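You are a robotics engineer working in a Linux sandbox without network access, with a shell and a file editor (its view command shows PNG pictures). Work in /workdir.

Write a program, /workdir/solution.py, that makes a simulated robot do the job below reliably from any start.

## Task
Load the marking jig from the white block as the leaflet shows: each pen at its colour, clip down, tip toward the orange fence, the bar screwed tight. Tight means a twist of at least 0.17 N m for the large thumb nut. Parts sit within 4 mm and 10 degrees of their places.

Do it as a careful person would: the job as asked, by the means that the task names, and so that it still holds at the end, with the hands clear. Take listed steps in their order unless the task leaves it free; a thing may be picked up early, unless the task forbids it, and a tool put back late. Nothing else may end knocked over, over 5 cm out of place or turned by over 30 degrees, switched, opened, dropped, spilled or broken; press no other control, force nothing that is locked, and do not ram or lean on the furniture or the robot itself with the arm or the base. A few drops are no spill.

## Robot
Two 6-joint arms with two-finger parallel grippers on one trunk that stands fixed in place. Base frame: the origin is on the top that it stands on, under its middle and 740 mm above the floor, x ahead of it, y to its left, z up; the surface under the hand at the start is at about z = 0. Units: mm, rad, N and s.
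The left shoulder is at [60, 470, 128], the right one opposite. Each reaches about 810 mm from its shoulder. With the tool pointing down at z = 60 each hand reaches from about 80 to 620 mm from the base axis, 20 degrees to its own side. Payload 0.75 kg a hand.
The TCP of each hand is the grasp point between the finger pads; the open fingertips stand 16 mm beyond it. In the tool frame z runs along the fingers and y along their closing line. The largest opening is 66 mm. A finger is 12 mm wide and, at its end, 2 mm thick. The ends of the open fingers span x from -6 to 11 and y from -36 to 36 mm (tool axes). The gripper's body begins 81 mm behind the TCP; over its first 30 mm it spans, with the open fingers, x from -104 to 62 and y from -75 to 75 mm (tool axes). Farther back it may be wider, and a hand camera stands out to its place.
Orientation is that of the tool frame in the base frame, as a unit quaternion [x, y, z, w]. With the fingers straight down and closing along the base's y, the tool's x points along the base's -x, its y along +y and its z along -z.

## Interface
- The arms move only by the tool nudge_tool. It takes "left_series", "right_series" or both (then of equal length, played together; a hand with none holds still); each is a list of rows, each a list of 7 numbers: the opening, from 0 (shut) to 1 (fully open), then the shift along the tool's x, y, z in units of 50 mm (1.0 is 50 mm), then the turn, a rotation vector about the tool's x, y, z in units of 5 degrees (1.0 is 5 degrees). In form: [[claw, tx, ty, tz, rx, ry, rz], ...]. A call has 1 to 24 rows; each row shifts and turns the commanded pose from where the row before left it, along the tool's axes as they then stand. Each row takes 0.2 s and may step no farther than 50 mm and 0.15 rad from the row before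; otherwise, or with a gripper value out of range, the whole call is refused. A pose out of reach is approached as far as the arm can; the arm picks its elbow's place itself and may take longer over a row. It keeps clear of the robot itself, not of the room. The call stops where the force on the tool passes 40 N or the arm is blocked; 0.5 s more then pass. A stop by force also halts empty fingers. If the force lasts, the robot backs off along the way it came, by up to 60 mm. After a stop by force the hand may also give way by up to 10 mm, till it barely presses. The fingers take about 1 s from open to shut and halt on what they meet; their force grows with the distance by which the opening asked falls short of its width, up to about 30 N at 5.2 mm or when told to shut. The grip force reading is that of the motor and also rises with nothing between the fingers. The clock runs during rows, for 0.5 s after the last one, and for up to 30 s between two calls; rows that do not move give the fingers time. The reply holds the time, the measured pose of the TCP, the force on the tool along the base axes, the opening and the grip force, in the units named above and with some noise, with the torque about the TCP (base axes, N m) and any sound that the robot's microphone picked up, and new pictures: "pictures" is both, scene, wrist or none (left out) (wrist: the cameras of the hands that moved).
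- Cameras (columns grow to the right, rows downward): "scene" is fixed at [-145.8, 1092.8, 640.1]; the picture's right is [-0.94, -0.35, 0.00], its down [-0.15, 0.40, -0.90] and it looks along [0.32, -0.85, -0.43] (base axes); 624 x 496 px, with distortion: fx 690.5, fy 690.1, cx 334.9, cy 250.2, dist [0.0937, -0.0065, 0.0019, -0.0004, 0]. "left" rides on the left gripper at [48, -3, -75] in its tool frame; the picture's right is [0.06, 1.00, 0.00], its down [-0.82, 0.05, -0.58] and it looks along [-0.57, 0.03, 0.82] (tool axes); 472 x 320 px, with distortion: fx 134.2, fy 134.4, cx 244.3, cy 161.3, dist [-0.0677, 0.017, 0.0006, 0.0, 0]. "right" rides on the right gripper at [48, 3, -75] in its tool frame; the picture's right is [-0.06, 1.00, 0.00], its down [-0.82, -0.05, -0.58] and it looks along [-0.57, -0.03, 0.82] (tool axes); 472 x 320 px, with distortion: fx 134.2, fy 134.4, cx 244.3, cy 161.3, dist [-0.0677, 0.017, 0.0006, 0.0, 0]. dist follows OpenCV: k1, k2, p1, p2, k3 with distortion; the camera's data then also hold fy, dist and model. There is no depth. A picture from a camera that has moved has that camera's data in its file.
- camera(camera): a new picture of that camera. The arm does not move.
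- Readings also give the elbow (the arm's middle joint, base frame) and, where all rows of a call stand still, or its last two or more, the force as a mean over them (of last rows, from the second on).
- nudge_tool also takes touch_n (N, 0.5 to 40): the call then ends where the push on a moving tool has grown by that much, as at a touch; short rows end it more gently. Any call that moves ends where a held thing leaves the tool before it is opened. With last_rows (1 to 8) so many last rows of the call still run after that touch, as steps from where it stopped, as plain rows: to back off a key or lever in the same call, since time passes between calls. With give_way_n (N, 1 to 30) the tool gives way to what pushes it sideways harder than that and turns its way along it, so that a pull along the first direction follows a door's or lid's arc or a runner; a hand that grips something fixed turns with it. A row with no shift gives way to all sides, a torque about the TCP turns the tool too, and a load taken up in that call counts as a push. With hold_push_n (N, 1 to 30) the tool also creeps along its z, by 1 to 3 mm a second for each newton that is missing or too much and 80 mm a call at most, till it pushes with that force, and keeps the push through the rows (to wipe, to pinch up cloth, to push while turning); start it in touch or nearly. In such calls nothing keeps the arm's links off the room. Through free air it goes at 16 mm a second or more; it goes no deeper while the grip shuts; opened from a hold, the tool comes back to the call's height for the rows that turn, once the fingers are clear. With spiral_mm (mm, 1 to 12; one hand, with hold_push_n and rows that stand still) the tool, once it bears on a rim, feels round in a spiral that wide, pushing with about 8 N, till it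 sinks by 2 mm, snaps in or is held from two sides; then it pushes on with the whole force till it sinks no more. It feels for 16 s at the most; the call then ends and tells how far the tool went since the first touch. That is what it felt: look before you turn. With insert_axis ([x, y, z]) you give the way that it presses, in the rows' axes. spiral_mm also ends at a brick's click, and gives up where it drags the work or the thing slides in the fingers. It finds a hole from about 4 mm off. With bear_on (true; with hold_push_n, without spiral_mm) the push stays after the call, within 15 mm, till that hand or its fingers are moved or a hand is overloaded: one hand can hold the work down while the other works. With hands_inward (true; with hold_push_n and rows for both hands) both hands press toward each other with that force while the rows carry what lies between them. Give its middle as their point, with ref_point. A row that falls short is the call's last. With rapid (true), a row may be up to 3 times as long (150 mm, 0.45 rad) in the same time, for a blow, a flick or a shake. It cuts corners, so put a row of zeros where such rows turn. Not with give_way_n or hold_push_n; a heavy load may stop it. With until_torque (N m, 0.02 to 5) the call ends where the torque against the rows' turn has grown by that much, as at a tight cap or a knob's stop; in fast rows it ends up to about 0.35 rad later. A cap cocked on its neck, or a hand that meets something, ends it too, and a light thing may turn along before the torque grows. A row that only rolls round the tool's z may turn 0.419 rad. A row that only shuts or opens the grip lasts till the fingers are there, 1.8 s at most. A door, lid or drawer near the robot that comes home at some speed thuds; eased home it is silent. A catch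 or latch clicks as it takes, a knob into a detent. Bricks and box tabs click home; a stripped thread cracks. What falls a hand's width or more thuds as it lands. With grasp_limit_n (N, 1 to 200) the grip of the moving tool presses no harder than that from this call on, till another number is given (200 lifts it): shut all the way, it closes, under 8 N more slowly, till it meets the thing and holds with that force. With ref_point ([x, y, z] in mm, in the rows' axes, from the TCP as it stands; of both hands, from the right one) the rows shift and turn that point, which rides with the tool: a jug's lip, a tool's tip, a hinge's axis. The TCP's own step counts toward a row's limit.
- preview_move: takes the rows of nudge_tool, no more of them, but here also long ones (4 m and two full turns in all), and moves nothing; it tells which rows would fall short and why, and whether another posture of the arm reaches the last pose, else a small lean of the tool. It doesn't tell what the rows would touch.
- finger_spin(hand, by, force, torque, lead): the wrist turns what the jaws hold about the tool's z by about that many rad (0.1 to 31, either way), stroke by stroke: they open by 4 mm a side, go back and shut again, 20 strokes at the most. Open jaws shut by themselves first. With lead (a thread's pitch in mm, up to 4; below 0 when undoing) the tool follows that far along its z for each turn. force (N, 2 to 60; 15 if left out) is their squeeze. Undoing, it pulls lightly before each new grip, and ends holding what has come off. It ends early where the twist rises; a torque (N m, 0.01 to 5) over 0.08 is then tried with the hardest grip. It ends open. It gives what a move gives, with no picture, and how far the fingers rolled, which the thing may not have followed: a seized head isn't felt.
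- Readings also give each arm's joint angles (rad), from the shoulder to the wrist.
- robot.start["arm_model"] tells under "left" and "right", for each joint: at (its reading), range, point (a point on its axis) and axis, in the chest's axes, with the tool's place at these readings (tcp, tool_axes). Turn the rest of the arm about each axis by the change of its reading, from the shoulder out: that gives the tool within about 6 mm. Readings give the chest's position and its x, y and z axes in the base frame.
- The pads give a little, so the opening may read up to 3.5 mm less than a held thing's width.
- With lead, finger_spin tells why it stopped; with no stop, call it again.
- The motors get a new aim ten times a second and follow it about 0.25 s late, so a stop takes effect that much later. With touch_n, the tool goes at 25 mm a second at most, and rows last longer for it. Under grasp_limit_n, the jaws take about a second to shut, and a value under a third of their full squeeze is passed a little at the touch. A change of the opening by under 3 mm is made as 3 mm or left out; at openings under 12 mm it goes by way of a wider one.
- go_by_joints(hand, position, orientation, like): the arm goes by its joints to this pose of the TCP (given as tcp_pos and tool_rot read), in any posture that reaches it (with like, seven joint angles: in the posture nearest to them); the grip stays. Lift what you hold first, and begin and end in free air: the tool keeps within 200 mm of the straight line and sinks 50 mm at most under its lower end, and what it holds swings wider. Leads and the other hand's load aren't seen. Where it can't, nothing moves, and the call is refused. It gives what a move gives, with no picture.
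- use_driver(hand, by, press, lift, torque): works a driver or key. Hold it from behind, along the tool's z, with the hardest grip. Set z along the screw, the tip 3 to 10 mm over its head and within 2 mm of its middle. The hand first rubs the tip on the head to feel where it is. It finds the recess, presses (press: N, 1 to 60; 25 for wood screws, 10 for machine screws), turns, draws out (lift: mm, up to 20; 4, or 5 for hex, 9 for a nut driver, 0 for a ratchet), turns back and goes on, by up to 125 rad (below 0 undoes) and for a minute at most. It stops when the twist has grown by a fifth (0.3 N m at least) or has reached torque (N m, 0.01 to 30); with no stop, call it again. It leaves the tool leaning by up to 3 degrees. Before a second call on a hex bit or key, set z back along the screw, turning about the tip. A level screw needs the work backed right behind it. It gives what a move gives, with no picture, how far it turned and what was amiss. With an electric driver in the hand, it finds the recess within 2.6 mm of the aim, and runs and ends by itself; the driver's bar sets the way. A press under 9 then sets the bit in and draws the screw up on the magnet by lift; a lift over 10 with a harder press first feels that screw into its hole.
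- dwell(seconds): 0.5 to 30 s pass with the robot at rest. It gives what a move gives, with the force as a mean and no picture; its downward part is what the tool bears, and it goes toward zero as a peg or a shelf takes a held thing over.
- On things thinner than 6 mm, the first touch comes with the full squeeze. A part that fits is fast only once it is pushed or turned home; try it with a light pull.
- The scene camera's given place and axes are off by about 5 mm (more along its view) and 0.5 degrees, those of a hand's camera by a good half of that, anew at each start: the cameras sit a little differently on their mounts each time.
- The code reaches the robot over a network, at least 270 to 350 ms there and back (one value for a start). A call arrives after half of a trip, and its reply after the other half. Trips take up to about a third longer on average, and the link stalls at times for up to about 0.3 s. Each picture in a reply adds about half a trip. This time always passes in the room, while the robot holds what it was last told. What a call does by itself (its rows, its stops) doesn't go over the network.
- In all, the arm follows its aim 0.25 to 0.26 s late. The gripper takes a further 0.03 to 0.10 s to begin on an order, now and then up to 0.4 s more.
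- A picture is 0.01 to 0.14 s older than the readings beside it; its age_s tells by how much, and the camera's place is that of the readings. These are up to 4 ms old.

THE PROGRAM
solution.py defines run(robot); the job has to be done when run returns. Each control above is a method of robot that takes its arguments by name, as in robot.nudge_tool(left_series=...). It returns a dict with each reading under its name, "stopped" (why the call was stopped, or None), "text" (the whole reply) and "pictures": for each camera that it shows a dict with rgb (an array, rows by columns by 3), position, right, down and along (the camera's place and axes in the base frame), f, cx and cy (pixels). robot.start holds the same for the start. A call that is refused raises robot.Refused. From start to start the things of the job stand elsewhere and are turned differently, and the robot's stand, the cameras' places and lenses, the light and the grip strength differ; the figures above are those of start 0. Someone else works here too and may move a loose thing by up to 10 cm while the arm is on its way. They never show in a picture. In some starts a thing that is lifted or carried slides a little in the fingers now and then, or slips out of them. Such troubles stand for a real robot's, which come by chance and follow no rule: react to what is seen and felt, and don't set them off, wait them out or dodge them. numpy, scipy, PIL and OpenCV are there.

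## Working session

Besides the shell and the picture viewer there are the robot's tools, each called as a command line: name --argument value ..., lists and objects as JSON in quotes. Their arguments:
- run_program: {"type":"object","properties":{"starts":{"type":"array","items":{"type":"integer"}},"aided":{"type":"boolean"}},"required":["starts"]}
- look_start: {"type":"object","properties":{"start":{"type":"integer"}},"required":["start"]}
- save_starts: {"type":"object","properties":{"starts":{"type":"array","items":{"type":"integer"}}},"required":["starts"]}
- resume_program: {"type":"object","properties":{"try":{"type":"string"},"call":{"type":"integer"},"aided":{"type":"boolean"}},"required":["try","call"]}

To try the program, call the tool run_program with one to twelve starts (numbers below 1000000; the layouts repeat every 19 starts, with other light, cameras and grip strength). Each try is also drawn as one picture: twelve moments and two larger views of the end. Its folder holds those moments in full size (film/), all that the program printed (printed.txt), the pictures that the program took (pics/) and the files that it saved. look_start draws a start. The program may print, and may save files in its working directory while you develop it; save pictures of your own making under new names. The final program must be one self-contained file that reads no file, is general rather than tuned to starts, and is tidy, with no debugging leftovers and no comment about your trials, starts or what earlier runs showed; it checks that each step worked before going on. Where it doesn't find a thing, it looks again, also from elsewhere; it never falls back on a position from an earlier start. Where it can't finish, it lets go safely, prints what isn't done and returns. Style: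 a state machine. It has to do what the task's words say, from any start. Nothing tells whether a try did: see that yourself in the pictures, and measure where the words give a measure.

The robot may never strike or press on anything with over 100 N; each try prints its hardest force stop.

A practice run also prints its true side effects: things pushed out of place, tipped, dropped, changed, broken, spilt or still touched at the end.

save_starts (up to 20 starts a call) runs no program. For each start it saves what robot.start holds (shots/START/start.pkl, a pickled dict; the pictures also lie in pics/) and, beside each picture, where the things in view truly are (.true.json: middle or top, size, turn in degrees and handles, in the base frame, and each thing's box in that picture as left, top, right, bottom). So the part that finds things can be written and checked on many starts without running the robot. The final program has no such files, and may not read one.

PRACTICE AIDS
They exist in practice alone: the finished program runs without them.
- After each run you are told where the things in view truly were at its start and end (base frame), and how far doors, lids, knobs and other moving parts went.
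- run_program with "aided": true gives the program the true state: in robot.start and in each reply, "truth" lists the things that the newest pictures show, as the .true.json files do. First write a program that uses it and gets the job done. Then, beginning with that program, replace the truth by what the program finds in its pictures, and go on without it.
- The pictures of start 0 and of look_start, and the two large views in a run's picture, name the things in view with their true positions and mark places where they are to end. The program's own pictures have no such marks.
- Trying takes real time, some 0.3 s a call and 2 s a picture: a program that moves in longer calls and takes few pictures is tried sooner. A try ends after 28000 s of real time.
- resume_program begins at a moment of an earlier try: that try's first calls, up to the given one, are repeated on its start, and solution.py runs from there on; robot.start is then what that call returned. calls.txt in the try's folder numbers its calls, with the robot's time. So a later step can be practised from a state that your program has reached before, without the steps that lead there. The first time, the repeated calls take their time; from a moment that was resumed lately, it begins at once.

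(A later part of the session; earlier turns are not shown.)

resume_program --try "runs/030_start86" --call 281 --aided true

```text
start 86: the program ran to its end; ended at 1360 s after 337 calls; force stops 0; side effects: none; picture: runs/033_start86/film.png
truly, at the start (base frame, mm): thick pen middle [301.0, 281.0, 76.0], turned 8.0 degrees; thick pen middle [259.0, 330.0, 76.0], turned -14.0 degrees; thick pen middle [385.0, 280.0, 76.0], turned 20.0 degrees; thick pen middle [385.0, 329.0, 76.0], turned 0.0 degrees; thick pen middle [259.0, 281.0, 76.0], turned -6.0 degrees; thick pen middle [301.0, 329.0, 76.0], turned 12.0 degrees; thick pen middle [427.0, 282.0, 76.0], turned -18.0 degrees; thick pen middle [343.0, 281.0, 76.0], turned 5.0 degrees; thick pen middle [427.0, 328.0, 76.0], turned 16.0 degrees; thick pen middle [343.0, 329.0, 76.0], turned -9.0 degrees; clamp bar middle [495.0, -64.0, 6.0], turned 90.0 degrees; large thumb nut middle [107.0, 93.0, 8.0], turned -113.0 degrees; large thumb nut middle [420.0, 100.0, 8.0], turned -38.0 degrees; pen grip middle [405.0, -395.0, 33.0], turned -70.0 degrees; pen grip middle [355.0, -395.0, 33.0], turned -90.0 degrees; ink refill middle [404.0, -336.0, 52.0], turned -90.0 degrees
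truly, at the end (base frame, mm): thick pen middle [313.0, 167.0, 27.0], turned -90.0 degrees; thick pen middle [313.0, 115.0, 27.0], turned 90.0 degrees; thick pen middle [312.0, 141.0, 27.0], turned 90.0 degrees; thick pen middle [312.0, 63.0, 27.0], turned 90.0 degrees; thick pen middle [313.0, 89.0, 27.0], turned 90.0 degrees; thick pen middle [314.0, 11.0, 27.0], turned 90.0 degrees; thick pen middle [313.0, 37.0, 27.0], turned -90.0 degrees; thick pen middle [313.0, -15.0, 27.0], turned -90.0 degrees; thick pen middle [313.0, -67.0, 27.0], turned 90.0 degrees; thick pen middle [312.0, -41.0, 27.0], turned 90.0 degrees; clamp bar middle [495.0, -64.0, 6.0], turned 90.0 degrees; large thumb nut middle [107.0, 93.0, 8.0], turned -113.0 degrees; large thumb nut middle [420.0, 100.0, 8.0], turned -38.0 degrees; ink refill middle [254.0, -336.0, 52.0], turned -90.0 degrees; ink refill middle [304.0, -336.0, 52.0], turned -90.0 degrees; ink refill middle [354.0, -336.0, 52.0], turned -90.0 degrees
lift_stray: the place of the grey pen is not clear
lift_stray: the grey pen is not where it was seen
lift_stray: the grey pen is not where it was seen
early finish
```

resume_program --try "runs/030_start87" --call 360 --aided true

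```text
start 87: the program ran to its end; ended at 1214 s after 185 calls; force stops 0; side effects: none; picture: runs/034_start87/film.png
truly, at the start (base frame, mm): thick pen middle [301.0, 231.0, 76.0], turned 8.0 degrees; thick pen middle [259.0, 280.0, 76.0], turned -14.0 degrees; thick pen middle [385.0, 230.0, 76.0], turned 20.0 degrees; thick pen middle [385.0, 279.0, 76.0], turned 0.0 degrees; thick pen middle [259.0, 231.0, 76.0], turned -6.0 degrees; thick pen middle [301.0, 279.0, 76.0], turned 12.0 degrees; thick pen middle [427.0, 232.0, 76.0], turned -18.0 degrees; thick pen middle [343.0, 231.0, 76.0], turned 5.0 degrees; thick pen middle [427.0, 278.0, 76.0], turned 16.0 degrees; thick pen middle [343.0, 279.0, 76.0], turned -9.0 degrees; clamp bar middle [460.0, 0.0, 22.0], turned -90.0 degrees; large thumb nut middle [166.0, 106.0, 8.0], turned 107.0 degrees; large thumb nut middle [411.0, -169.0, 8.0], turned -38.0 degrees; pen grip middle [405.0, -445.0, 33.0], turned -70.0 degrees; ink refill middle [404.0, -386.0, 52.0], turned -90.0 degrees; pen grip middle [355.0, -445.0, 33.0], turned -90.0 degrees
truly, at the end (base frame, mm): thick pen middle [313.0, 117.0, 27.0], turned 90.0 degrees; thick pen middle [313.0, 65.0, 27.0], turned 90.0 degrees; thick pen middle [313.0, 91.0, 27.0], turned 90.0 degrees; thick pen middle [312.0, 13.0, 27.0], turned -90.0 degrees; thick pen middle [312.0, 39.0, 27.0], turned -90.0 degrees; thick pen middle [312.0, -39.0, 27.0], turned -90.0 degrees; thick pen middle [314.0, -13.0, 27.0], turned 90.0 degrees; thick pen middle [313.0, -65.0, 27.0], turned -90.0 degrees; thick pen middle [314.0, -117.0, 27.0], turned 90.0 degrees; thick pen middle [313.0, -91.0, 27.0], turned 90.0 degrees; clamp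 bar middle [460.0, 0.0, 22.0], turned -90.0 degrees; large thumb nut middle [166.0, 106.0, 8.0], turned 107.0 degrees; large thumb nut middle [411.0, -169.0, 8.0], turned -38.0 degrees; ink refill middle [254.0, -386.0, 52.0], turned -90.0 degrees; ink refill middle [354.0, -386.0, 52.0], turned -90.0 degrees; pen grip middle [255.0, -445.0, 33.0], turned -80.0 degrees
early finish
```

```bash
cd /workdir; ls; cat build.sh; wc -l src/*.py; ls runs | tail -20
```

```text
__pycache__
build.sh
geo.py
kin.py
lib.py
model.py
old
pics
runs
shots
solution.py
src
start0
tmp
vis.py
#!/bin/bash
cd /workdir
cat src/[a-f]_*.py src/dev.py > lib.py
cat lib.py "$@" > solution.py
python3 -m py_compile lib.py solution.py
   372 src/a_geometry.py
   195 src/b_station.py
   475 src/c_arm.py
   385 src/d_sight.py
    67 src/dev.py
   217 src/e_grips.py
   777 src/f_job.py
    47 src/x0.py
    65 src/x1.py
    29 src/x10.py
    42 src/x11.py
    37 src/x12.py
    15 src/x13.py
    15 src/x14.py
    59 src/x2.py
    43 src/x3.py
    43 src/x4.py
    12 src/x5.py
     7 src/x6.py
    38 src/x7.py
    22 src/x8.py
    36 src/x9.py
  2998 total
026_start84
026_start85
026_start86
026_start87
026_start88
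026_start89
026_start90
027_start83
028_start83
029_start83
030_start84
030_start85
030_start86
030_start87
030_start88
030_start89
031_start88
032_start89
033_start86
034_start87
```

```bash
cd /workdir; cat src/f_job.py
```

```text
# ----------------------------------------------------------------------------- the job

FIRST_VIEWS = {"left": (340, 150, 310), "right": (330, -260, 300)}
PARKING = {"left": Pose((260, 330, 300), DOWN), "right": Pose((250, -350, 300), DOWN)}
TABLE_VIEWS = [("right", 400, -170), ("right", 130, -180), ("left", 130, 100), ("left", 400, 60)]
PEN_VIEWS = [("left", 300, 60), ("left", 300, 240), ("right", 300, -130)] + TABLE_VIEWS
PEN_WIDTH, BAR_WIDTH, EDGE_WIDTH, NUT_WIDTH = 10.5, 19.5, 11.5, 23.3    # as the opening reads in a full grip
SNUG_TWIST, TIGHT_TWISTS = 0.12, (0.27, 0.22)           # the second is for fingers that slip at the first
PATIENCE = 10                                           # setbacks in a row before the job is given up


class Job:
    """The state machine: each state is a method that does one step and returns the next state."""

    def __init__(self, robot):
        self.robot, self.station = robot, Station()
        self.arms = {side: Arm(robot, side, self.station) for side in ("right", "left")}
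        self.left = self.arms["left"]
        self.arm, self.thing = None, None       # who works on what
        self.plan = None                        # what the states of one step hand on to each other
        self.pens_checked = False
        self.tight = set()
        self.setbacks, self.best = 0, 0

    def run(self):
        state = self.wake_up
        while state:
            trace_state(self, state)
            try:
                state = state()
            except Trouble as trouble:
                print(f"{state.__name__}: {trouble}")
                self.setbacks += 1
                state = self.recover if self.setbacks < PATIENCE else self.give_up

    # ---- helpers

    def other(self, arm):
        return self.arms["left" if arm.side == "right" else "right"]

    def park(self, arm):
        if np.linalg.norm(arm.pose().p - PARKING[arm.side].p) > 30:
            arm.swing(PARKING[arm.side])

    def use(self, arm):
        """Gives the station to this arm."""
        self.park(self.other(arm))
        self.arm = arm
        return arm

    def lose(self, thing, reason):
        self.station.things.remove(thing)
        raise Trouble(reason)

    def open_slots(self):
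        slots = [slot for slot in range(len(SLOT_Y)) if not self.station.at("slot", slot)]
        return sorted(slots, key=lambda slot: (COLOURS.index(self.station.strip[slot]), -slot))

    def bar_in_the_way(self):
        points = [bar.pose.outer(y * Y) for bar in self.station.all("bar") for y in range(-160, 161, 20)]
        return any(WALL_X < x < FENCE_X - 10 and abs(y) < 130 for x, y, _ in points)

    def close_look(self, place, distance):
        """A picture of this place from the nearer arm that can take it."""
        for side in ("left", "right") if place[1] > -20 else ("right", "left"):
            for further in (0, 40, 80):
                self.arms[side].opening = FULL_OPENING
                if camera := self.use(self.arms[side]).overlook(place, distance + further):
                    return camera
        raise Trouble(f"no view of {place.round()}")

    def nut_places(self, camera):
        """Where the picture shows nuts, apart from those on the studs."""
        camera = copy.copy(camera)
        for nut in self.station.all("nut"):
            for prism in nut.prisms() if nut.seat else []:
                camera.hide_prism(prism)
        return rough_nuts(camera)

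    def read_clip(self, hole):
        """Middle of the top of the pen in this hole and the heading of its clip; None if there is no pen."""
        arm, signs, tops, eye = self.left, np.zeros(360), [], HOLES[hole]
        arm.opening = 24
        for front in np.array([180, 135, 225, 95]) * DEG:
            if arm.ease(over(eye, 171, front, arm.mount.p)) < 0.02:
                continue
            for move in (arm.swing, arm.slide, arm.slide):
                move(over(eye, 171, front, arm.mount.p))
                camera = arm.look()
                roundness, top = pen_top(camera, hole)
                eye = leaning(hole, top, camera.pose.p[2]) * (1, 1, 0) if roundness > 0.5 else HOLES[hole]
                if np.linalg.norm((camera.pose.p - eye)[:2]) < 4.5:
                    break
            if roundness < 0.5 and hole_is_empty(camera, hole):
                return None
            tops.append((roundness, top))
            signs += clip_signs(camera, leaning(hole, top, PEN_CLIP_Z)) * np.interp(roundness, (0.4, 0.75), (0.1, 1))
            rival = np.roll(signs, 180 - signs.argmax())[np.abs(np.arange(360) - 180) > 35].max()
            print("   top", hole, signs.argmax(), signs.max().round(2), rival.round(2), top - HOLES[hole], round(roundness, 2))
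            if signs.max() > max(0.1, 3 * rival):
                break
        return max(tops, key=lambda top: top[0])[1] * (1, 1, 0), signs.argmax() * DEG

    # ---- states: what comes next

    def decide(self):
        station = self.station
        progress = len(self.tight) + sum(bool(thing.seat) and thing.seat[0] != "hole" for thing in station.things)
        if progress > self.best:
            self.setbacks, self.best = 0, progress
        if not all(arm.oriented for arm in self.arms.values()):
            return self.find_station
        if not station.strip:
            return self.read_strip
        if any(pen.colour is None for pen in station.all("pen")):
            return self.read_block
        if not station.all("bar"):
            return self.survey
        if not station.at("studs", 0):
            if self.pens_checked or self.bar_in_the_way():
                return self.reach_for_bar
            return self.choose_pen if self.open_slots() else self.check_pens
        for side in self.arms:
            if side not in self.tight:
                self.plan = side
                return self.screw_nut if station.at("stud", side) else self.lift_nut
        return self.finish

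    def recover(self):
        """Gets the hands free after a setback."""
        reply = self.left.call("dwell", seconds=1.5)
        for arm in self.arms.values():
            arm.note(reply)
            if arm.load and arm.width < 5:
                print(f"the {arm.load.kind} has slipped out of the {arm.side} hand")
                self.pens_checked = False
                if arm.load.kind == "nut" and np.linalg.norm((arm.pose().p - STUDS[arm.side])[:2]) < 10:
                    arm.leave(36, started_nut(arm.side), ("stud", arm.side))
                arm.load = None
            if arm.load:
                self.arm, self.thing = arm, arm.load
                return dict(pen=self.put_pen_aside if self.setbacks % 3 == 0 else self.return_pen,
                            bar=self.put_bar_aside, nut=self.hand_nut_over)[arm.load.kind]
        for arm in sorted(self.arms.values(), key=lambda arm: arm.pose().p[2]):
            if arm.oriented:
                arm.open(min(arm.width + 12, FULL_OPENING) if arm.opening == 0 else arm.opening)
                try:
                    self.park(arm)
                except Trouble:
                    arm.slide(arm.pose() @ Pose(-25 * Z), pace=6)
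                    raise
        return self.decide

    def finish(self):
        for arm in self.arms.values():
            self.park(arm)
        print("The jig is loaded.")

    def give_up(self):
        """Lets go where things stay put, clears the hands and tells what is left."""
        for arm in self.arms.values():
            with contextlib.suppress(Trouble):
                if arm.load:
                    self.set_down(arm)
            with contextlib.suppress(Trouble):
                arm.open(min(arm.width + 12, FULL_OPENING))
                self.park(arm)
        left = [f"slot {slot + 1}" for slot in range(len(SLOT_Y)) if not self.station.at("slot", slot)]
        left += [] if self.station.at("studs", 0) else ["the bar"]
        left += [f"the {side} nut" for side in self.arms if side not in self.tight]
        print("Not done:", ", ".join(left) or "clearing the hands")

    def set_down(self, arm):
        """Lowers the load, as it is held, onto whatever lies below it."""
        corners = arm.pose().outer(np.vstack([lattice(prism.corners, 8) for prism in arm.carried()]))
        drop = (corners[:, 2] - Solids(self.station.prisms()).heights(corners)).min()
        arm.slide(arm.pose().moved(-Z * drop), pace=6)
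        arm.leave(arm.width + 10, arm.pose() @ arm.held)
        arm.slide(arm.pose().moved(Z * 40))

    # ---- states: getting to know the station

    def wake_up(self):
        for arm in self.arms.values():
            arm.fit_mount(Camera(self.robot.start["pictures"][arm.side]))
            arm.wake()
        self.station.things = [Thing("pen", standing(hole, 0), seat=("hole", hole)) for hole in range(len(HOLES))]
        return self.decide

    def find_station(self):
        shift = 20 * self.setbacks * heading(2.4 * self.setbacks)
        lost = [arm for arm in self.arms.values() if not arm.oriented]
        for arm in lost:
            arm.travel([arm.reach(Pose(FIRST_VIEWS[arm.side] + shift, DOWN))])
        for arm in lost:
            arm.look()
        if not all(arm.oriented for arm in lost):
            raise Trouble("the jig is not in view")
        return self.decide

    def read_strip(self):
        """Reads the strip's colours until two views agree."""
        arm, readings = self.use(self.left), []
        for place in ((270, 40, 200), (280, 10, 210), (260, 60, 220), (290, 30, 240)):
            arm.swing(Pose(place, DOWN))
            camera, solids = arm.look(), Solids(self.station.prisms())
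            colours = [strip_colour(camera, solids, slot) for slot in range(len(SLOT_Y))]
            if arm.located and None not in colours and colours in readings:
                self.station.strip = colours
                return self.decide
            readings.append(colours)
        raise Trouble("the colour strip is not clear")

    def read_block(self):
        """Reads the pens' colours from the side, from further places until they match the strip."""
        arm, pens = self.use(self.left), [pen for pen in self.station.all("pen") if pen.colour is None]
        votes = {pen: [] for pen in pens}
        for x in (345, 324, 366, 303):
            arm.swing(Pose.from_axes((x, 255, 95), Z, (0, -1, -0.9)) @ Pose(-arm.mount.p - 160 * Z))
            camera, solids = arm.look(), Solids(self.station.prisms())
            for pen in pens:
                votes[pen] += filter(None, [barrel_colour(camera, solids, pen.seat[1])])
            colours = {pen: Counter(seen).most_common(1)[0][0] for pen, seen in votes.items() if seen}
            if Counter(colours.get(pen, pen.colour) for pen in self.station.all("pen")) == Counter(self.station.strip):
                break
        for pen in pens:
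            pen.colour = colours.get(pen, "grey")
        print("   colours", self.station.strip, votes.values())
        return self.decide

    def survey(self):
        """Looks over the table for the easel and for all things whose place is not known."""
        station, views, known = self.station, [], len(self.station.things)
        shift = 40 * min(self.setbacks, 1) * heading(2.4 * self.setbacks)
        for side, x, y in TABLE_VIEWS:
            self.arms[side].opening = FULL_OPENING
            camera = self.use(self.arms[side]).overlook(shift + (x, y, 0), 340)
            if camera is None:
                continue
            views.append(camera)
            for place in self.nut_places(camera):
                if all(np.linalg.norm((nut.pose.p - place)[:2]) > 28 for nut in station.all("nut")):
                    station.things.append(Thing("nut", upright(place * (1, 1, 0))))
        if views and not station.all("bar"):
            score, pose, camera = max(((*rough_bar(camera, station.prisms(), 20), camera) for camera in views), key=lambda bar: bar[0])
            if score > 0.3:
                station.things.append(Thing("bar", locate_bar(camera, [pose], station.prisms()) or pose))
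        easels = [easel for bar in station.all("bar") for camera in views
                  if camera.pose.p[0] > 260 and (easel := locate_easel(camera, bar.prisms()[:1]))]
        if easels:
            station.easel = min(easels, key=lambda pose: pose.p[0]).moved(-8 * X)
        print("   survey", [(t.kind, t.pose.p.round()) for t in station.things if not t.seat], station.easel.p)
        if len(station.things) == known:
            raise Trouble("nothing new was found on the table")
        return self.decide

    # ---- states: the pens

    def choose_pen(self):
        """Takes the pens in the leaflet's order. A stray or missing pen comes first, unless that has failed again and again."""
        station, slots, pens = self.station, self.open_slots(), self.station.all("pen")
        strays = [pen for pen in pens if not pen.seat]
        taken = [pen.pose.outer(z * Z) for pen in strays for z in range(-70, 71, 10)]
        stock = [station.at("hole", hole) for hole in reversed(range(len(HOLES))) if station.at("hole", hole)]
        ready = [(slot, pen) for slot in slots for pen in stock if pen.colour == station.strip[slot]
                 and not any(WALL_X < x < FENCE_X and abs(y - SLOT_Y[slot]) < 16 for x, y, _ in taken)]
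        if not ready or self.setbacks < 4:
            if strays:
                self.thing = max(strays, key=lambda pen: pen.pose.p[2])
                return self.lift_stray
            if len(pens) < len(SLOT_Y) or not ready or ready[0][0] != slots[0]:
                return self.search_pens
        slot, self.thing = ready[0]
        self.plan = (slot, *plan_pen(self.use(self.left), self.thing, slot))
        return self.turn_pen

    def turn_pen(self):
        """Turns the pen in its hole until its clip points away from where the hand will come from."""
        arm, pen, (_, _, goal) = self.left, self.thing, self.plan
        axis = HOLES[pen.seat[1]]
        for _ in range(5):
            seen = self.read_clip(pen.seat[1])
            if seen is None:
                self.lose(pen, f"there is no pen in hole {pen.seat[1]}")
            top, clip = seen
            if abs(wrap(goal - clip)) < 7 * DEG:
                return self.lift_pen
            step = np.clip(wrap(goal - clip), -125 * DEG, 125 * DEG)
            front = max((clip, clip + np.pi), key=lambda angle: min(0.3, arm.ease(
                *[over(axis, 137, angle + share * step) for share in np.linspace(0, 1, 12)])) - 0.01 * np.cos(angle))
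            arm.swing(over(top, 171, front))
            arm.slide(over(top, 137, front), pace=8)
            arm.settle(over(top, 137, front), (2, 2, 3), (3, 3, 3))
            arm.shut(PEN_WIDTH, force=12)
            arm.slide(over(axis, 137, front + step))
            arm.open(24)
            arm.slide(over(axis, 171, front + step))
        raise Trouble("the pen's clip does not come round")

    def lift_pen(self):
        arm, pen, (_, grip, clip) = self.left, self.thing, self.plan
< truncated lines 304-465 >
...tand.moved(Z * rise) @ arm.held.inverse()

        arm.swing(place(55))
        self.check_hold(arm, sure=False)
        arm.slide(place(47), pace=4)
        arm.settle(place(47), (1.2, 1.2, 3))
        arm.slide(place(27), pace=4)
        arm.wriggle(place(15))
        arm.open(16)
        arm.leave(PEN_OPENING, standing(hole, 0), ("hole", hole))
        arm.slide(arm.pose() @ Pose(-35 * Z))
        return self.decide

    def put_pen_aside(self):
        """Lays the held pen on the free table, to take it anew."""
        arm = self.arm
        pose = plan_aside(arm, self.left)
        arm.swing(pose.moved(Z * 30))
        arm.slide(pose, pace=5)
        arm.leave(PEN_OPENING, pose @ arm.held)
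        arm.slide(pose.moved(Z * 40))
        self.setbacks += 1
        return self.decide

    # ---- states: the bar

    def find_bar(self, bar):
        """Pose of the bar by close looks (None if it is not there), and whether a hole has shown that it lies flat."""
        others, camera = self.station.prisms(but=bar), self.close_look(bar.pose.p, 240)
        score, rough = rough_bar(camera, others, bar.pose.p[2])
        guesses = [rough, along_bar(bar.pose)] if score > 0.3 else [along_bar(bar.pose)]
        flat, edgeways = (locate_bar(camera, poses, others) for poses in (guesses, [guess @ ON_EDGE for guess in guesses]))
        pose = flat or guesses[0]
        ends = [pose.outer(way * 130 * Y) for way in (1, -1)]
        for end in sorted(ends, key=lambda end: -end[1] * np.sign(self.arm.pose().p[1] - pose.p[1])):
            with contextlib.suppress(Trouble):
                camera = self.close_look(end, 170)
                pose = locate_bar(camera, [pose], others, 0.5) or bar_at_rest(pose, Solids(others))
                if (shift := bar_shift(camera, pose, 50)) is not None:
                    print("   bar shift", shift)
                    pose = pose @ Pose(shift * Y)
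                    return locate_bar(camera, [pose], others, 0.5) or pose, True
        return edgeways or flat or (bar_at_rest(rough, Solids(others)) if score > 0.5 else None), False

    def reach_for_bar(self):
        """Finds the bar and brings the open fingers over it; where a last look keeps failing, they feel for it."""
        station, bar = self.station, self.station.all("bar")[0]
        pose, clear = self.find_bar(bar)
        if (clear and not self.open_slots() and np.linalg.norm(pose.minus(bar_seat(pose)) * (1, 1, 0, 0, 0, 150)) < 4
                and bar_on_studs(self.arm.look(), bar_seat(pose), station.prisms(but=bar))):
            bar.pose, bar.seat = bar_seat(pose), ("studs", 0)
            return self.decide
        for _ in range(3):
            if pose is None:
                self.lose(bar, "the bar is not where it was seen")
            bar.pose = pose
            plan = plan_bar(self.arms.values(), bar)
            if plan is None:
                self.lose(bar, "no grip for the bar")
            arm, style, opening = plan
            print("   bar plan", arm.side, np.array(style), opening)
            self.use(arm).opening = opening
            arm.swing((along_bar(bar.pose) @ rod_grip(*style)).moved(Z * 35))
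            pose = locate_bar(arm.look(), [bar.pose, bar.pose @ ON_EDGE], station.prisms(but=bar), 0.5)
            steady = pose and np.linalg.norm(pose.minus(bar.pose) * (1, 1, 1, 50, 50, 50)) < 2.5
            if steady or self.setbacks > 1:
                bar.pose = pose if steady else bar.pose
                self.thing, self.plan = bar, (style, clear and steady and style[4] == BAR_RISE)
                return self.lift_bar
        raise Trouble("the bar's place is not clear")

    def lift_bar(self):
        """Lifts the bar; unless it is known to lie flat and deep in the fingers, only to lay it aside."""
        arm, bar, (style, sure) = self.arm, self.thing, self.plan
        grasp = along_bar(bar.pose) @ rod_grip(*style)
        arm.slide(grasp, pace=6)
        arm.settle(grasp)
        arm.shut(BAR_WIDTH, EDGE_WIDTH)
        edgeways = arm.width < 16
        middle = Pose(4 * Z * (int(edgeways) - int(on_edge(bar.pose))))
        arm.take(bar, squared_grip(*style).inverse() @ (middle @ ON_EDGE if edgeways else middle))
        self.plan = bar_seat(bar.pose)
        if abs(style[1]) > BAR_BALANCE:
            return self.drag_bar
        arm.slide(arm.pose().moved(Z * 70), pace=8)
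        return self.lay_bar if self.pens_checked and sure and not edgeways else self.put_bar_aside

    def drag_bar(self):
        """Pulls the bar by an end away from what keeps the fingers from its middle."""
        arm = self.arm
        try:
            arm.slide(arm.pose().moved(plan_drag(arm)), pace=3)
        finally:
            arm.leave(30, arm.pose() @ arm.held)
            arm.slide(arm.pose().moved(Z * 40))
        raise Trouble("the bar had to be dragged clear")

    def watch_bar(self, holder, watcher):
        """Finds how the bar lies in the fingers: the holding hand sees its middle, the other hand one end."""
        camera, others, fits = holder.look(), self.station.prisms(), []
        for pitch in (0, -3, 3, -6, 6, -9, 9):
            start = holder.pose() @ holder.held @ rotation(X, pitch * DEG)
            pose, match = locate_thing(camera, BAR, start, others, own_spread(start, (0.6, 0.3, 0.8), (0.9, 0.5, 0.6)), 12)
            fits.append((match.good - 0.05 * (pitch != 0) - 0.005 * abs(pitch), pose, match))
        good, pose, match = max(fits, key=lambda fit: fit[0])
        print("   watch", pose.minus(holder.pose() @ holder.held) / [1, 1, 1, DEG, DEG, DEG], round(good, 2), "at", pose.p)
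        camera = watcher.look()
        shift = bar_shift(camera, pose, 30)
        if good < 0.33 or shift is None:
            raise Trouble("the bar does not lie in the fingers as it should")
        prior = 4 * match.cov + own_spread(pose, (0.1, 1.2, 0.2), (0.2, 0.1, 0.02))
        pose, match = locate_thing(camera, BAR, pose @ Pose(shift * Y), others, prior, 8)
        print("   watch", shift, round(match.good, 2), "at", pose.p)
        holder.held = holder.pose().inverse() @ pose

    def lay_bar(self):
        arm, seat = self.arm, self.plan
        watcher = self.other(arm)

        def place(rise):
            return seat.moved(Z * rise) @ arm.held.inverse()

        arm.swing(place(45))
        arm.look()
        arm.slide(place(32), pace=4)
        watcher.opening = FULL_OPENING
        watcher.swing(Pose(STUDS[watcher.side] + (45, 0, 135), DOWN))
        for _ in range(4):
            self.watch_bar(arm, watcher)
            arm.slide(place(29), pace=3)
            arm.settle(place(29), (0.6, 0.6, 1.5), (0.6, 1.2, 0.2))
            arm.slide(place(24), pace=2)
            arm.wriggle(place(12))
            arm.slide(place(1), pace=3)
            height = arm.pose().outer(arm.held.p)[2] - seat.p[2]
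            print("   bar height", height.round(1), arm.reply[arm.side + "_ft_force"])
            if height < 5:
                break
            arm.slide(arm.pose().moved(Z * 42), pace=5)
        else:
            raise Trouble("the bar does not go onto the studs")
        arm.leave(30, seat, ("studs", 0))
        arm.slide(arm.pose().moved(Z * 50))
        if any(bar_on_studs(looker.look(), seat, self.station.prisms(but=self.thing)) for looker in (arm, watcher)):
            return self.decide
        self.thing.seat = None
        raise Trouble("the bar does not lie on the studs")

    def put_bar_aside(self):
        """Lays the held bar down flat, to take it anew."""
        arm = self.use(self.arm)
        arm.slide(arm.pose().moved(Z * 25), pace=6)
        flat, pose = plan_bar_aside(arm)
        arm.swing(pose.moved(Z * 30))
        arm.slide(pose, pace=5)
        arm.leave(arm.width + 7, flat)
        arm.slide(pose @ Pose(-25 * Z), pace=5)
        return self.decide

    # ---- states: the nuts

    def lift_nut(self):
        """Takes a nut: straight, by the stud's own arm, if it can; else in any way, to hand it over."""
        station, own = self.station, self.arms[self.plan]
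        nuts = [nut for nut in station.all("nut") if not nut.seat]
        if not nuts:
            return self.survey
        nut = min(nuts, key=lambda nut: own.chain.sign * nut.pose.p[1])
        for _ in range(3):
            camera = self.close_look(nut.pose.p, 170)
            places = [place for place in self.nut_places(camera) if np.linalg.norm((place - nut.pose.p)[:2]) < 30]
            place = min(places, key=lambda place: np.linalg.norm(place - nut.pose.p), default=nut.pose.p)
            if np.linalg.norm((place - nut.pose.p)[:2]) < 12:
                break
            nut.pose = Pose(place, nut.pose.R)
        pose = nut_from_above(camera, place, Solids(station.prisms(but=nut)))
        if pose is None:
            self.lose(nut, "the nut is not where it was seen")
        if nut.pose.R[2, 2] < -0.9 and pose.R[2, 2] > 0.9:
            pose = Pose(pose.p, nut.pose.R)
        nut.pose = pose
        arm, grasp, opening, straight = plan_nut(own, self.other(own), nut)
        self.use(arm).opening = opening
        print("   nut plan", pose.p, pose.R[:, 2], arm.side, straight, grasp.R[:, 2], grasp.R[:, 0], arm.opening)
        arm.swing(grasp @ Pose(-40 * Z))
        grasp = grasp.moved(self.follow_nut(arm.look(), nut))
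        arm.slide(grasp.moved(Z * 7), pace=6)
        arm.settle(grasp.moved(Z * 7), (1, 1, 3))
        arm.slide(grasp, pace=3)
        arm.settle(grasp, (1.5, 1.5, 2), tries=3)
        arm.shut(NUT_WIDTH)
        camera, held = arm.look(), grasp.inverse() @ nut.pose
        if straight:
            self.follow_nut(camera, nut)
            if nut_is_flipped(camera, nut.pose.p + NUT_HALF * Z):
                nut.pose = nut.pose @ rotation(X, np.pi)
                raise Trouble("the nut stands on its head")
        self.thing = nut
        arm.take(nut, Pose(arm.pose().inner(nut.pose.p) * (1, straight, 1), held.R))
        arm.slide(arm.pose().moved(Z * 45), pace=10)
        return self.set_nut if straight else self.hand_nut_over

    def follow_nut(self, camera, nut):
        """Corrects the place of a nut by its hole, if that faces up; returns the correction."""
        if abs(nut.pose.R[2, 2]) < 0.9:
            return np.zeros(3)
        hole = nut_hole(camera, nut.pose.p + NUT_HALF * Z)
        if hole is None:
            self.lose(nut, "the nut is no longer there")
        shift = hole - NUT_HALF * Z - nut.pose.p
        print("   nut shift", shift)
        nut.pose = nut.pose.moved(shift)
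        return shift

    def hand_nut_over(self):
        """Sets the held nut down on the table, as upright as it can, where the stud's own arm can take it."""
        arm = self.use(self.arm)
        arm.slide(arm.pose().moved(Z * 12), pace=6)
        pose, after = plan_handover(arm, self.arms[self.plan])
        print("   handover", after.p, after.R[:, 2], pose.R[:, 2])
        arm.swing(pose.moved(Z * 30))
        arm.look()
        arm.slide(pose, pace=5)
        arm.leave(38, after)
        arm.slide(pose.moved(Z * 45))
        return self.decide

    def watch_nut(self, arm):
        """Makes sure that the nut has not slid in the fingers."""
        camera = arm.look()
        top = arm.pose().outer(arm.held.p - NUT_HALF * Z)
        hole = nut_hole(camera, top)
        print("   hole in hand", None if hole is None else hole - top)
        if hole is None or np.linalg.norm(hole - top) > 1.2:
            raise Trouble("the nut has slid in the fingers")

    def set_nut(self):
        """Sets the nut on its stud, where it sinks by the length of the thread's lead-in."""
        arm = self.arm
        seat = started_nut(arm.side).p

        def place(rise):
            return Pose(seat + Z * rise - DOWN @ arm.held.p, DOWN)

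        arm.swing(place(30))
        self.watch_nut(arm)
        for attempt in range(6):
            aside = 0.8 * min(attempt // 2, 1) * heading(2.4 * attempt)
            arm.slide(place(11).moved(aside), pace=4)
            self.watch_nut(arm)
            arm.settle(place(9).moved(aside), (0.5, 0.5, 1.5), tries=8)
            arm.slide(place(0).moved(aside), pace=3)
            miss = arm.pose().outer(arm.held.p) - seat
            print("   nut on", miss)
            if miss[2] < 2.5:
                self.watch_nut(arm)
                arm.roll(arm.chain.sign * (2.7 * arm.chain.sign - arm.q[5]), 0.3)
                arm.leave(36, started_nut(arm.side), ("stud", arm.side))
                return self.screw_nut
        raise Trouble("the nut does not go onto the stud")

    def gauge_nut(self, arm, nut):
        """Measures how high the nut stands on its stud."""
        for _ in range(3):
            height = nut_on_stud(arm.look(), STUDS[arm.side])
            print("   height", height, nut.pose.p[2])
            if height and height < NUT_STARTED_Z + 3:
                nut.pose = Pose(STUDS[arm.side] + Z * max(height, NUT_HOME_Z))
                return
            arm.roll(-0.8 * np.sign(arm.q[5]) * arm.chain.sign, 0.4)
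        self.lose(nut, f"the nut is not on the {arm.side} stud")

    def screw_nut(self):
        """Runs the nut down stroke by stroke, slowly near the end, and tightens it."""
        arm = self.use(self.arms[self.plan])
        nut, sign = self.station.at("stud", arm.side), arm.chain.sign
        arm.opening = 36
        if np.linalg.norm(arm.pose().p - nut.pose.p) > 20:
            arm.swing(Pose(nut.pose.p + 40 * Z, DOWN))
            self.gauge_nut(arm, nut)
            arm.slide(Pose(nut.pose.p + SCREW_DEPTH * Z, DOWN), pace=6)
        snug, slipped = False, False
        for stroke in range(16):
            arm.roll((-1.0 if snug else -2.8) - sign * arm.q[5], 0.4)
            if stroke % 4 == 0 or snug:
                self.gauge_nut(arm, nut)
            arm.settle(Pose.from_axes(nut.pose.p + SCREW_DEPTH * Z, arm.pose().R[:, 0], -Z))
            arm.steady()
            arm.shut(NUT_WIDTH)
            start = arm.q[5]
            if snug:
                free = arm.roll(1.2, 0.04, until_torque=TIGHT_TWISTS[slipped])
                slipped = slipped or free
            else:
                free = arm.roll(2.8 - sign * start, 0.4 if nut.pose.p[2] > NUT_HOME_Z + 1.2 else 0.12, until_torque=SNUG_TWIST)
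            turns = sign * (arm.q[5] - start) / (2 * np.pi)
            nut.pose = Pose(nut.pose.p - Z * min(turns, nut.pose.p[2] - NUT_HOME_Z))
            print("   stroke", stroke, snug, free, round(turns, 3), nut.pose.p[2].round(2), arm.pose().p - STUDS[arm.side], arm.width, arm.reply[arm.side + "_torque"])
            arm.open(36)
            if snug and not free:
                break
            snug = not free
        else:
            raise Trouble("the nut does not get tight")
        if nut.pose.p[2] > NUT_HOME_Z + 2:
            raise Trouble("the nut jams above the bar")
        self.tight.add(arm.side)
        arm.slide(arm.pose().moved(Z * 50))
        return self.decide


def run(robot):
    Job(robot).run()
```

```bash
cd /workdir; sed -n 300,470p src/f_job.py; cat src/dev.py; cat tmp/sh.sh
```

```text
        raise Trouble("the pen's clip does not come round")

    def lift_pen(self):
        arm, pen, (_, grip, clip) = self.left, self.thing, self.plan
        stand = standing(pen.seat[1], clip)
        grasp = stand @ grip.inverse()
        arm.opening = PEN_OPENING
        arm.swing(grasp @ Pose(-35 * Z))
        colour = barrel_colour(arm.look(), Solids(self.station.prisms()), pen.seat[1])
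        if colour not in (None, pen.colour):
            pen.colour = colour
            raise Trouble(f"the pen in hole {pen.seat[1]} is {colour}")
        arm.slide(grasp, pace=8)
        arm.settle(grasp, (1.2, 1.2, 2))
        arm.shut(PEN_WIDTH)
        arm.look()
        arm.take(pen, grip.moved((arm.pose().inner(stand.p) - grip.p) * (1, 0, 1)))
        arm.slide(arm.pose().moved(Z * 55), pace=10)
        return self.lay_pen

    def check_hold(self, arm, sure=True):
        """Looks at the held pen; tells whether it has slid, and then takes note of how it lies."""
        camera = arm.look()
        pose, match = locate_held_pen(camera, arm.pose() @ arm.held, arm.load.colour, arm.pose().R[:, 2], sure)
        step = (arm.pose().inverse() @ pose).minus(arm.held) * (1, 0, 1, 0, 1, 0)
        print("   hold", step[:3], round(step[4] / DEG, 1), round(match.good, 2))
        if match.good < 0.45:
            raise Trouble("the pen does not lie in the fingers as it should")
        slid = np.linalg.norm(step[:3]) > 1.5 or abs(step[4]) > 3 * DEG
        if slid:
            arm.held = arm.held.nudged(step)
        return slid

    def lay_pen(self):
        arm, slot = self.left, self.plan[0]

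        def place(rise):
            return lying(slot).moved(Z * rise) @ arm.held.inverse()

        arm.swing(place(32))
        self.check_hold(arm)
        for _ in range(3):
            arm.slide(place(14), pace=5)
            arm.settle(place(14), (0.8, 1.3, 3))
            if not self.check_hold(arm):
                break
        if not roomy(arm.obstacles(), 18, place(0), -2.5):
            raise Trouble("the pen has slid too far to be laid down")
        arm.settle(place(14), (0.9, 1.5, 3))
        arm.slide(place(0), pace=4)
        arm.leave(18, lying(slot), ("slot", slot))
        arm.slide(place(40))
        self.check_seat(self.thing)
        return self.decide

    def check_seat(self, pen):
        """Makes sure from right above that the pen lies deep in its slot."""
        arm, slot = self.left, pen.seat[1]
        for rise in (15, -8, 0):
            pose, seated = pen_in_slot(arm.look(), slot, pen.colour)
            if seated:
                return
            arm.slide(arm.pose().moved(Z * rise))
        if pose is None:
            self.lose(pen, f"the pen is not in slot {slot + 1}")
        pen.pose, pen.seat = pose, None
        raise Trouble(f"the pen does not lie right in slot {slot + 1}")

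    def check_pens(self):
        """Looks over the row once more, before the bar covers it."""
        arm, doubted = self.use(self.left), self.station.all("pen")
        arm.opening = 18
        for middle in (2, 7):
            arm.swing(slot_view(arm, middle))
            camera = arm.look()
            doubted = [pen for pen in doubted
                       if abs(pen.seat[1] - middle) > 2 or not pen_in_slot(camera, pen.seat[1], pen.colour)[1]]
        for pen in doubted:
            arm.swing(slot_view(arm, pen.seat[1]))
            self.check_seat(pen)
        self.pens_checked = True
        return self.decide

    def search_pens(self):
        """Looks for a missing pen: in the free holes, then wherever it may lie."""
        station, pens = self.station, self.station.all("pen")
        if len(pens) == len(SLOT_Y):
            for pen in pens:
                pen.colour = None if pen.seat[0] == "hole" else pen.colour
            raise Trouble("the pens' colours do not match the strip")
        missing = list(Counter(station.strip) - Counter(pen.colour for pen in pens))
        self.use(self.left)
        for hole in station.free_holes():
            if self.read_clip(hole):
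                station.things.append(Thing("pen", standing(hole, 0), missing[0], ("hole", hole)))
                return self.decide
        shift = 30 * (self.setbacks > 1) * heading(2.4 * self.setbacks)
        for side, x, y in PEN_VIEWS:
            self.arms[side].opening = FULL_OPENING
            camera = self.use(self.arms[side]).overlook(shift + (x, y, 0), 290)
            for colour in sorted(set(missing)) if camera else []:
                for score, stripe in rough_pens(camera, station.prisms(), colour, camera.pose.p, 220):
                    if self.doubt(colour) < 2 * score + 0.8 and (pen := self.inspect(stripe.p, colour)):
                        station.things.append(pen)
                        return self.decide
        raise Trouble("a pen is missing")

    def doubt(self, colour):
        """How clearly a stray pen has to show; shadows and the jig's teeth can look like the untinted ones."""
        return (1.6 if colour in ("grey", "black") else 1.1) - 0.08 * self.setbacks

    def inspect(self, place, colour):
        """A pen of this colour that a close look shows about this place, if there is one."""
        best = self.doubt(colour), None
        with contextlib.suppress(Trouble):
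            camera, prisms = self.close_look(place, 180), self.station.prisms()
            for score, stripe in rough_pens(camera, prisms, colour, place, 100):
                good, pose = find_pen(camera, stripe, colour, Solids(prisms))
                known = any(np.linalg.norm((pen.pose.p - pose.p)[:2]) < 6 and pen.pose.p[2] > pose.p[2] - 6
                            for pen in self.station.all("pen"))
                if good > 0.45 and 2 * score + good > best[0] and not known and lying_colour(camera, pose) == colour:
                    best = 2 * score + good, Thing("pen", pose, colour)
        return best[1]

    def lift_stray(self):
        pen = self.thing
        for _ in range(3):
            plan = plan_stray(self.arms.values(), pen)
            if plan is None:
                self.lose(pen, f"no grip for the {pen.colour} pen")
            arm, style, opening = plan
            print("   stray plan", arm.side, np.array(style), opening)
            self.use(arm).opening = opening
            arm.swing((along_pen(pen.pose) @ rod_grip(*style)).moved(Z * 40))
            good, pose = find_pen(arm.look(), along_pen(pen.pose), pen.colour, Solids(self.station.prisms(but=pen)))
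            if good < 0.55:
                self.lose(pen, f"the {pen.colour} pen is not where it was seen")
            step, pen.pose = along_pen(pose).minus(along_pen(pen.pose)), pose
            if np.linalg.norm(step * (1, 1, 1, 50, 50, 50)) < 5:
                break
        else:
            self.lose(pen, f"the place of the {pen.colour} pen is not clear")
        grasp = along_pen(pose) @ rod_grip(*style)
        arm.slide(grasp.moved(Z * 14), pace=8)
        arm.settle(grasp.moved(Z * 14), (1.5, 1.5, 3))
        arm.slide(grasp, pace=4)
        try:
            arm.shut(PEN_WIDTH + 1.5)
        except Trouble as trouble:
            self.lose(pen, trouble)
        held = grasp.inverse() @ pose
        arm.take(pen, Pose(held.p * (1, 0, 1), held.R))
        arm.slide(grasp.moved(Z * 40), pace=8)
        return self.return_pen

    def return_pen(self):
        """Stands the held pen in a free hole, where its clip can be seen and turned."""
        arm = self.arm
        self.check_hold(arm, sure=False)
        plan = plan_return(arm)
        if plan is None:
            return self.put_pen_aside
        stand, hole = plan

        def place(rise):
            return stand.moved(Z * rise) @ arm.held.inverse()

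        arm.swing(place(55))
        self.check_hold(arm, sure=False)
        arm.slide(place(47), pace=4)
        arm.settle(place(47), (1.2, 1.2, 3))


import pickle, time
np.set_printoptions(precision=2, suppress=True, linewidth=200)
import builtins, os
say = builtins.print
def print(*a, **k):
    if os.path.exists("/workdir/build.sh") and os.getcwd().startswith("/workdir") and "runs" not in os.getcwd() and __name__ == "lib":
        return say(*a, **k)
    with open("log.txt", "a") as f: say(*a, file=f, **k)
COUNT = [0]
def overlay(camera, match=None, k=3):
    im = np.clip(camera.rgb * (0.75 + 0.25 * camera.mask[..., None]), 0, 255).astype(np.uint8)
    im = cv2.resize(im, None, fx=k, fy=k, interpolation=cv2.INTER_CUBIC)
    if match is not None and hasattr(match, "edges"):
        for p, ok in zip(match.edges.pixels, match.fits):
            cv2.circle(im, tuple((((p + .5) * k - .5) * 16).round().astype(int)), 16, (0, 255, 0) if ok else (255, 0, 255), -1, cv2.LINE_AA, 4)
    return im[..., ::-1]
def slim(camera):
    c = copy.copy(camera); c.rgb = camera.rgb.astype(np.uint8); c.mask = camera.mask.astype(np.uint8)
    d = dict(c.__dict__); d["pose"] = (c.pose.p, c.pose.R); return d
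OFFSET = np.zeros(3)
def truths(arm):
    return [dict(t, centre=np.array(t["centre"]) - OFFSET) for t in getattr(arm, "last_truth", None) or []]
def trace(arm, camera, located, match):
    COUNT[0] += 1
    tool = (located.pose @ arm.mount.inverse()).minus(camera.pose @ arm.mount.inverse())
    note = ""
    if arm.load and truths(arm):
        c = arm.pose().outer(arm.held.p)
        t = min(truths(arm), key=lambda t: np.linalg.norm(t["centre"] - c))
        note = f"HELD {t['name'][-3:]} {arm.pose().R.T @ (t['centre'] - c)} tilt {t['tilt']} yaw {t['yaw']}"
    print(f"look {COUNT[0]} {arm.side} t={arm.reply['t']:.0f} n={match.count} good={match.good:.2f} tool {tool[:3].round(1)} {(tool[3:]/DEG).round(1)}", note)
    c = copy.copy(located); c.mask = arm.last_mask
    pickle.dump(dict(cam=slim(c), side=arm.side, q=arm.q, width=arm.width, mount=(arm.mount.p, arm.mount.R), truth=truths(arm), error=arm.error, tool_before=(arm.pose().p, arm.pose().R),
                     strip=arm.station.strip, things=[(t.kind, t.pose.p, t.pose.R, t.colour, t.seat) for t in arm.station.things if t.pose],
                     held=arm.load and (arm.load.kind, arm.held.p, arm.held.R, arm.load.colour)), open(f"look{COUNT[0]:03d}.pkl", "wb"))
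def trace_settle(arm, pose, miss):
    m = pose.minus(arm.pose())
    print("      settle", miss[:3].round(1), "->", m[:3].round(1), (m[3:] / DEG).round(1))
def trace_move(arm, aim):
    r = arm.reply
    with open("moves.pkl", "ab") as f: pickle.dump(dict(side=arm.side, aim=aim, q=arm.q.copy(), dir=arm.direction.copy(), t=r["t"], F=r[arm.side + "_ft_force"], T=r[arm.side + "_torque"], stopped=r["stopped"], load=bool(arm.load), w=arm.width, text=r["text"][-200:]), f)
    if r["stopped"]: print("      STOP", r["t"], r["stopped"])
    if "heard" in r["text"] or "sound" in r["text"]: print("      SOUND", r["t"], r["text"][-160:])
def trace_state(job, state):
    if all(a.oriented for a in job.arms.values()) and not job.station.strip:
        OFFSET[:2] = (-sum(a.error[:2] for a in job.arms.values()) / 100).round() * 50
    if state.__name__ not in ("decide", "choose_pen"):
        print("==", state.__name__, "t", max(a.reply["t"] for a in job.arms.values()), "calls", CALLS[0], "cpu", round(time.process_time()), job.plan[0] if isinstance(job.plan, tuple) else "")
CALLS = [0]
_call, _picture = Arm.call, Arm.picture
def call(self, control, **k):
    CALLS[0] += 1
    r = _call(self, control, **k)
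    if control == "camera": self.last_truth = r.get("truth")
    return r
def picture(self):
    c = _picture(self); self.last_mask = c.mask; return c
Arm.call, Arm.picture = call, picture
_run = run
def run(robot):
    import traceback
    try: _run(robot)
    except Exception: print(traceback.format_exc()); say(traceback.format_exc()[-600:])
    lines = [l for l in open("log.txt") if not l.startswith((" ", "look", "=="))]
    say("".join(l[:150].rstrip() + "\n" for l in [l for l in lines if 'slipped out' not in l][:7] + lines[7:][-1:]))
#!/bin/bash
# compact log: run dir, start pattern, max lines
grep -v "settle\|stroke" $1/log.txt | sed -n "/$2/,\$p" | sed -e 's/^look \([0-9]*\) \(.\)[a-z]* t=\([0-9]*\) n=[0-9]* good=\([0-9.]*\) tool .*\(HELD.*\)/L\1\2 \4 \5/' -e 's/^look \([0-9]*\) \(.\)[a-z]* t=\([0-9]*\) n=[0-9]* good=\([0-9.]*\) tool.*/L\1\2 \4/' -e 's/ calls [0-9]* cpu [0-9]*//' -e 's/  */ /g' | cut -c1-150 | head -${3:-80} | tr '\n' '|' | sed 's/|==/\n==/g'; echo
```

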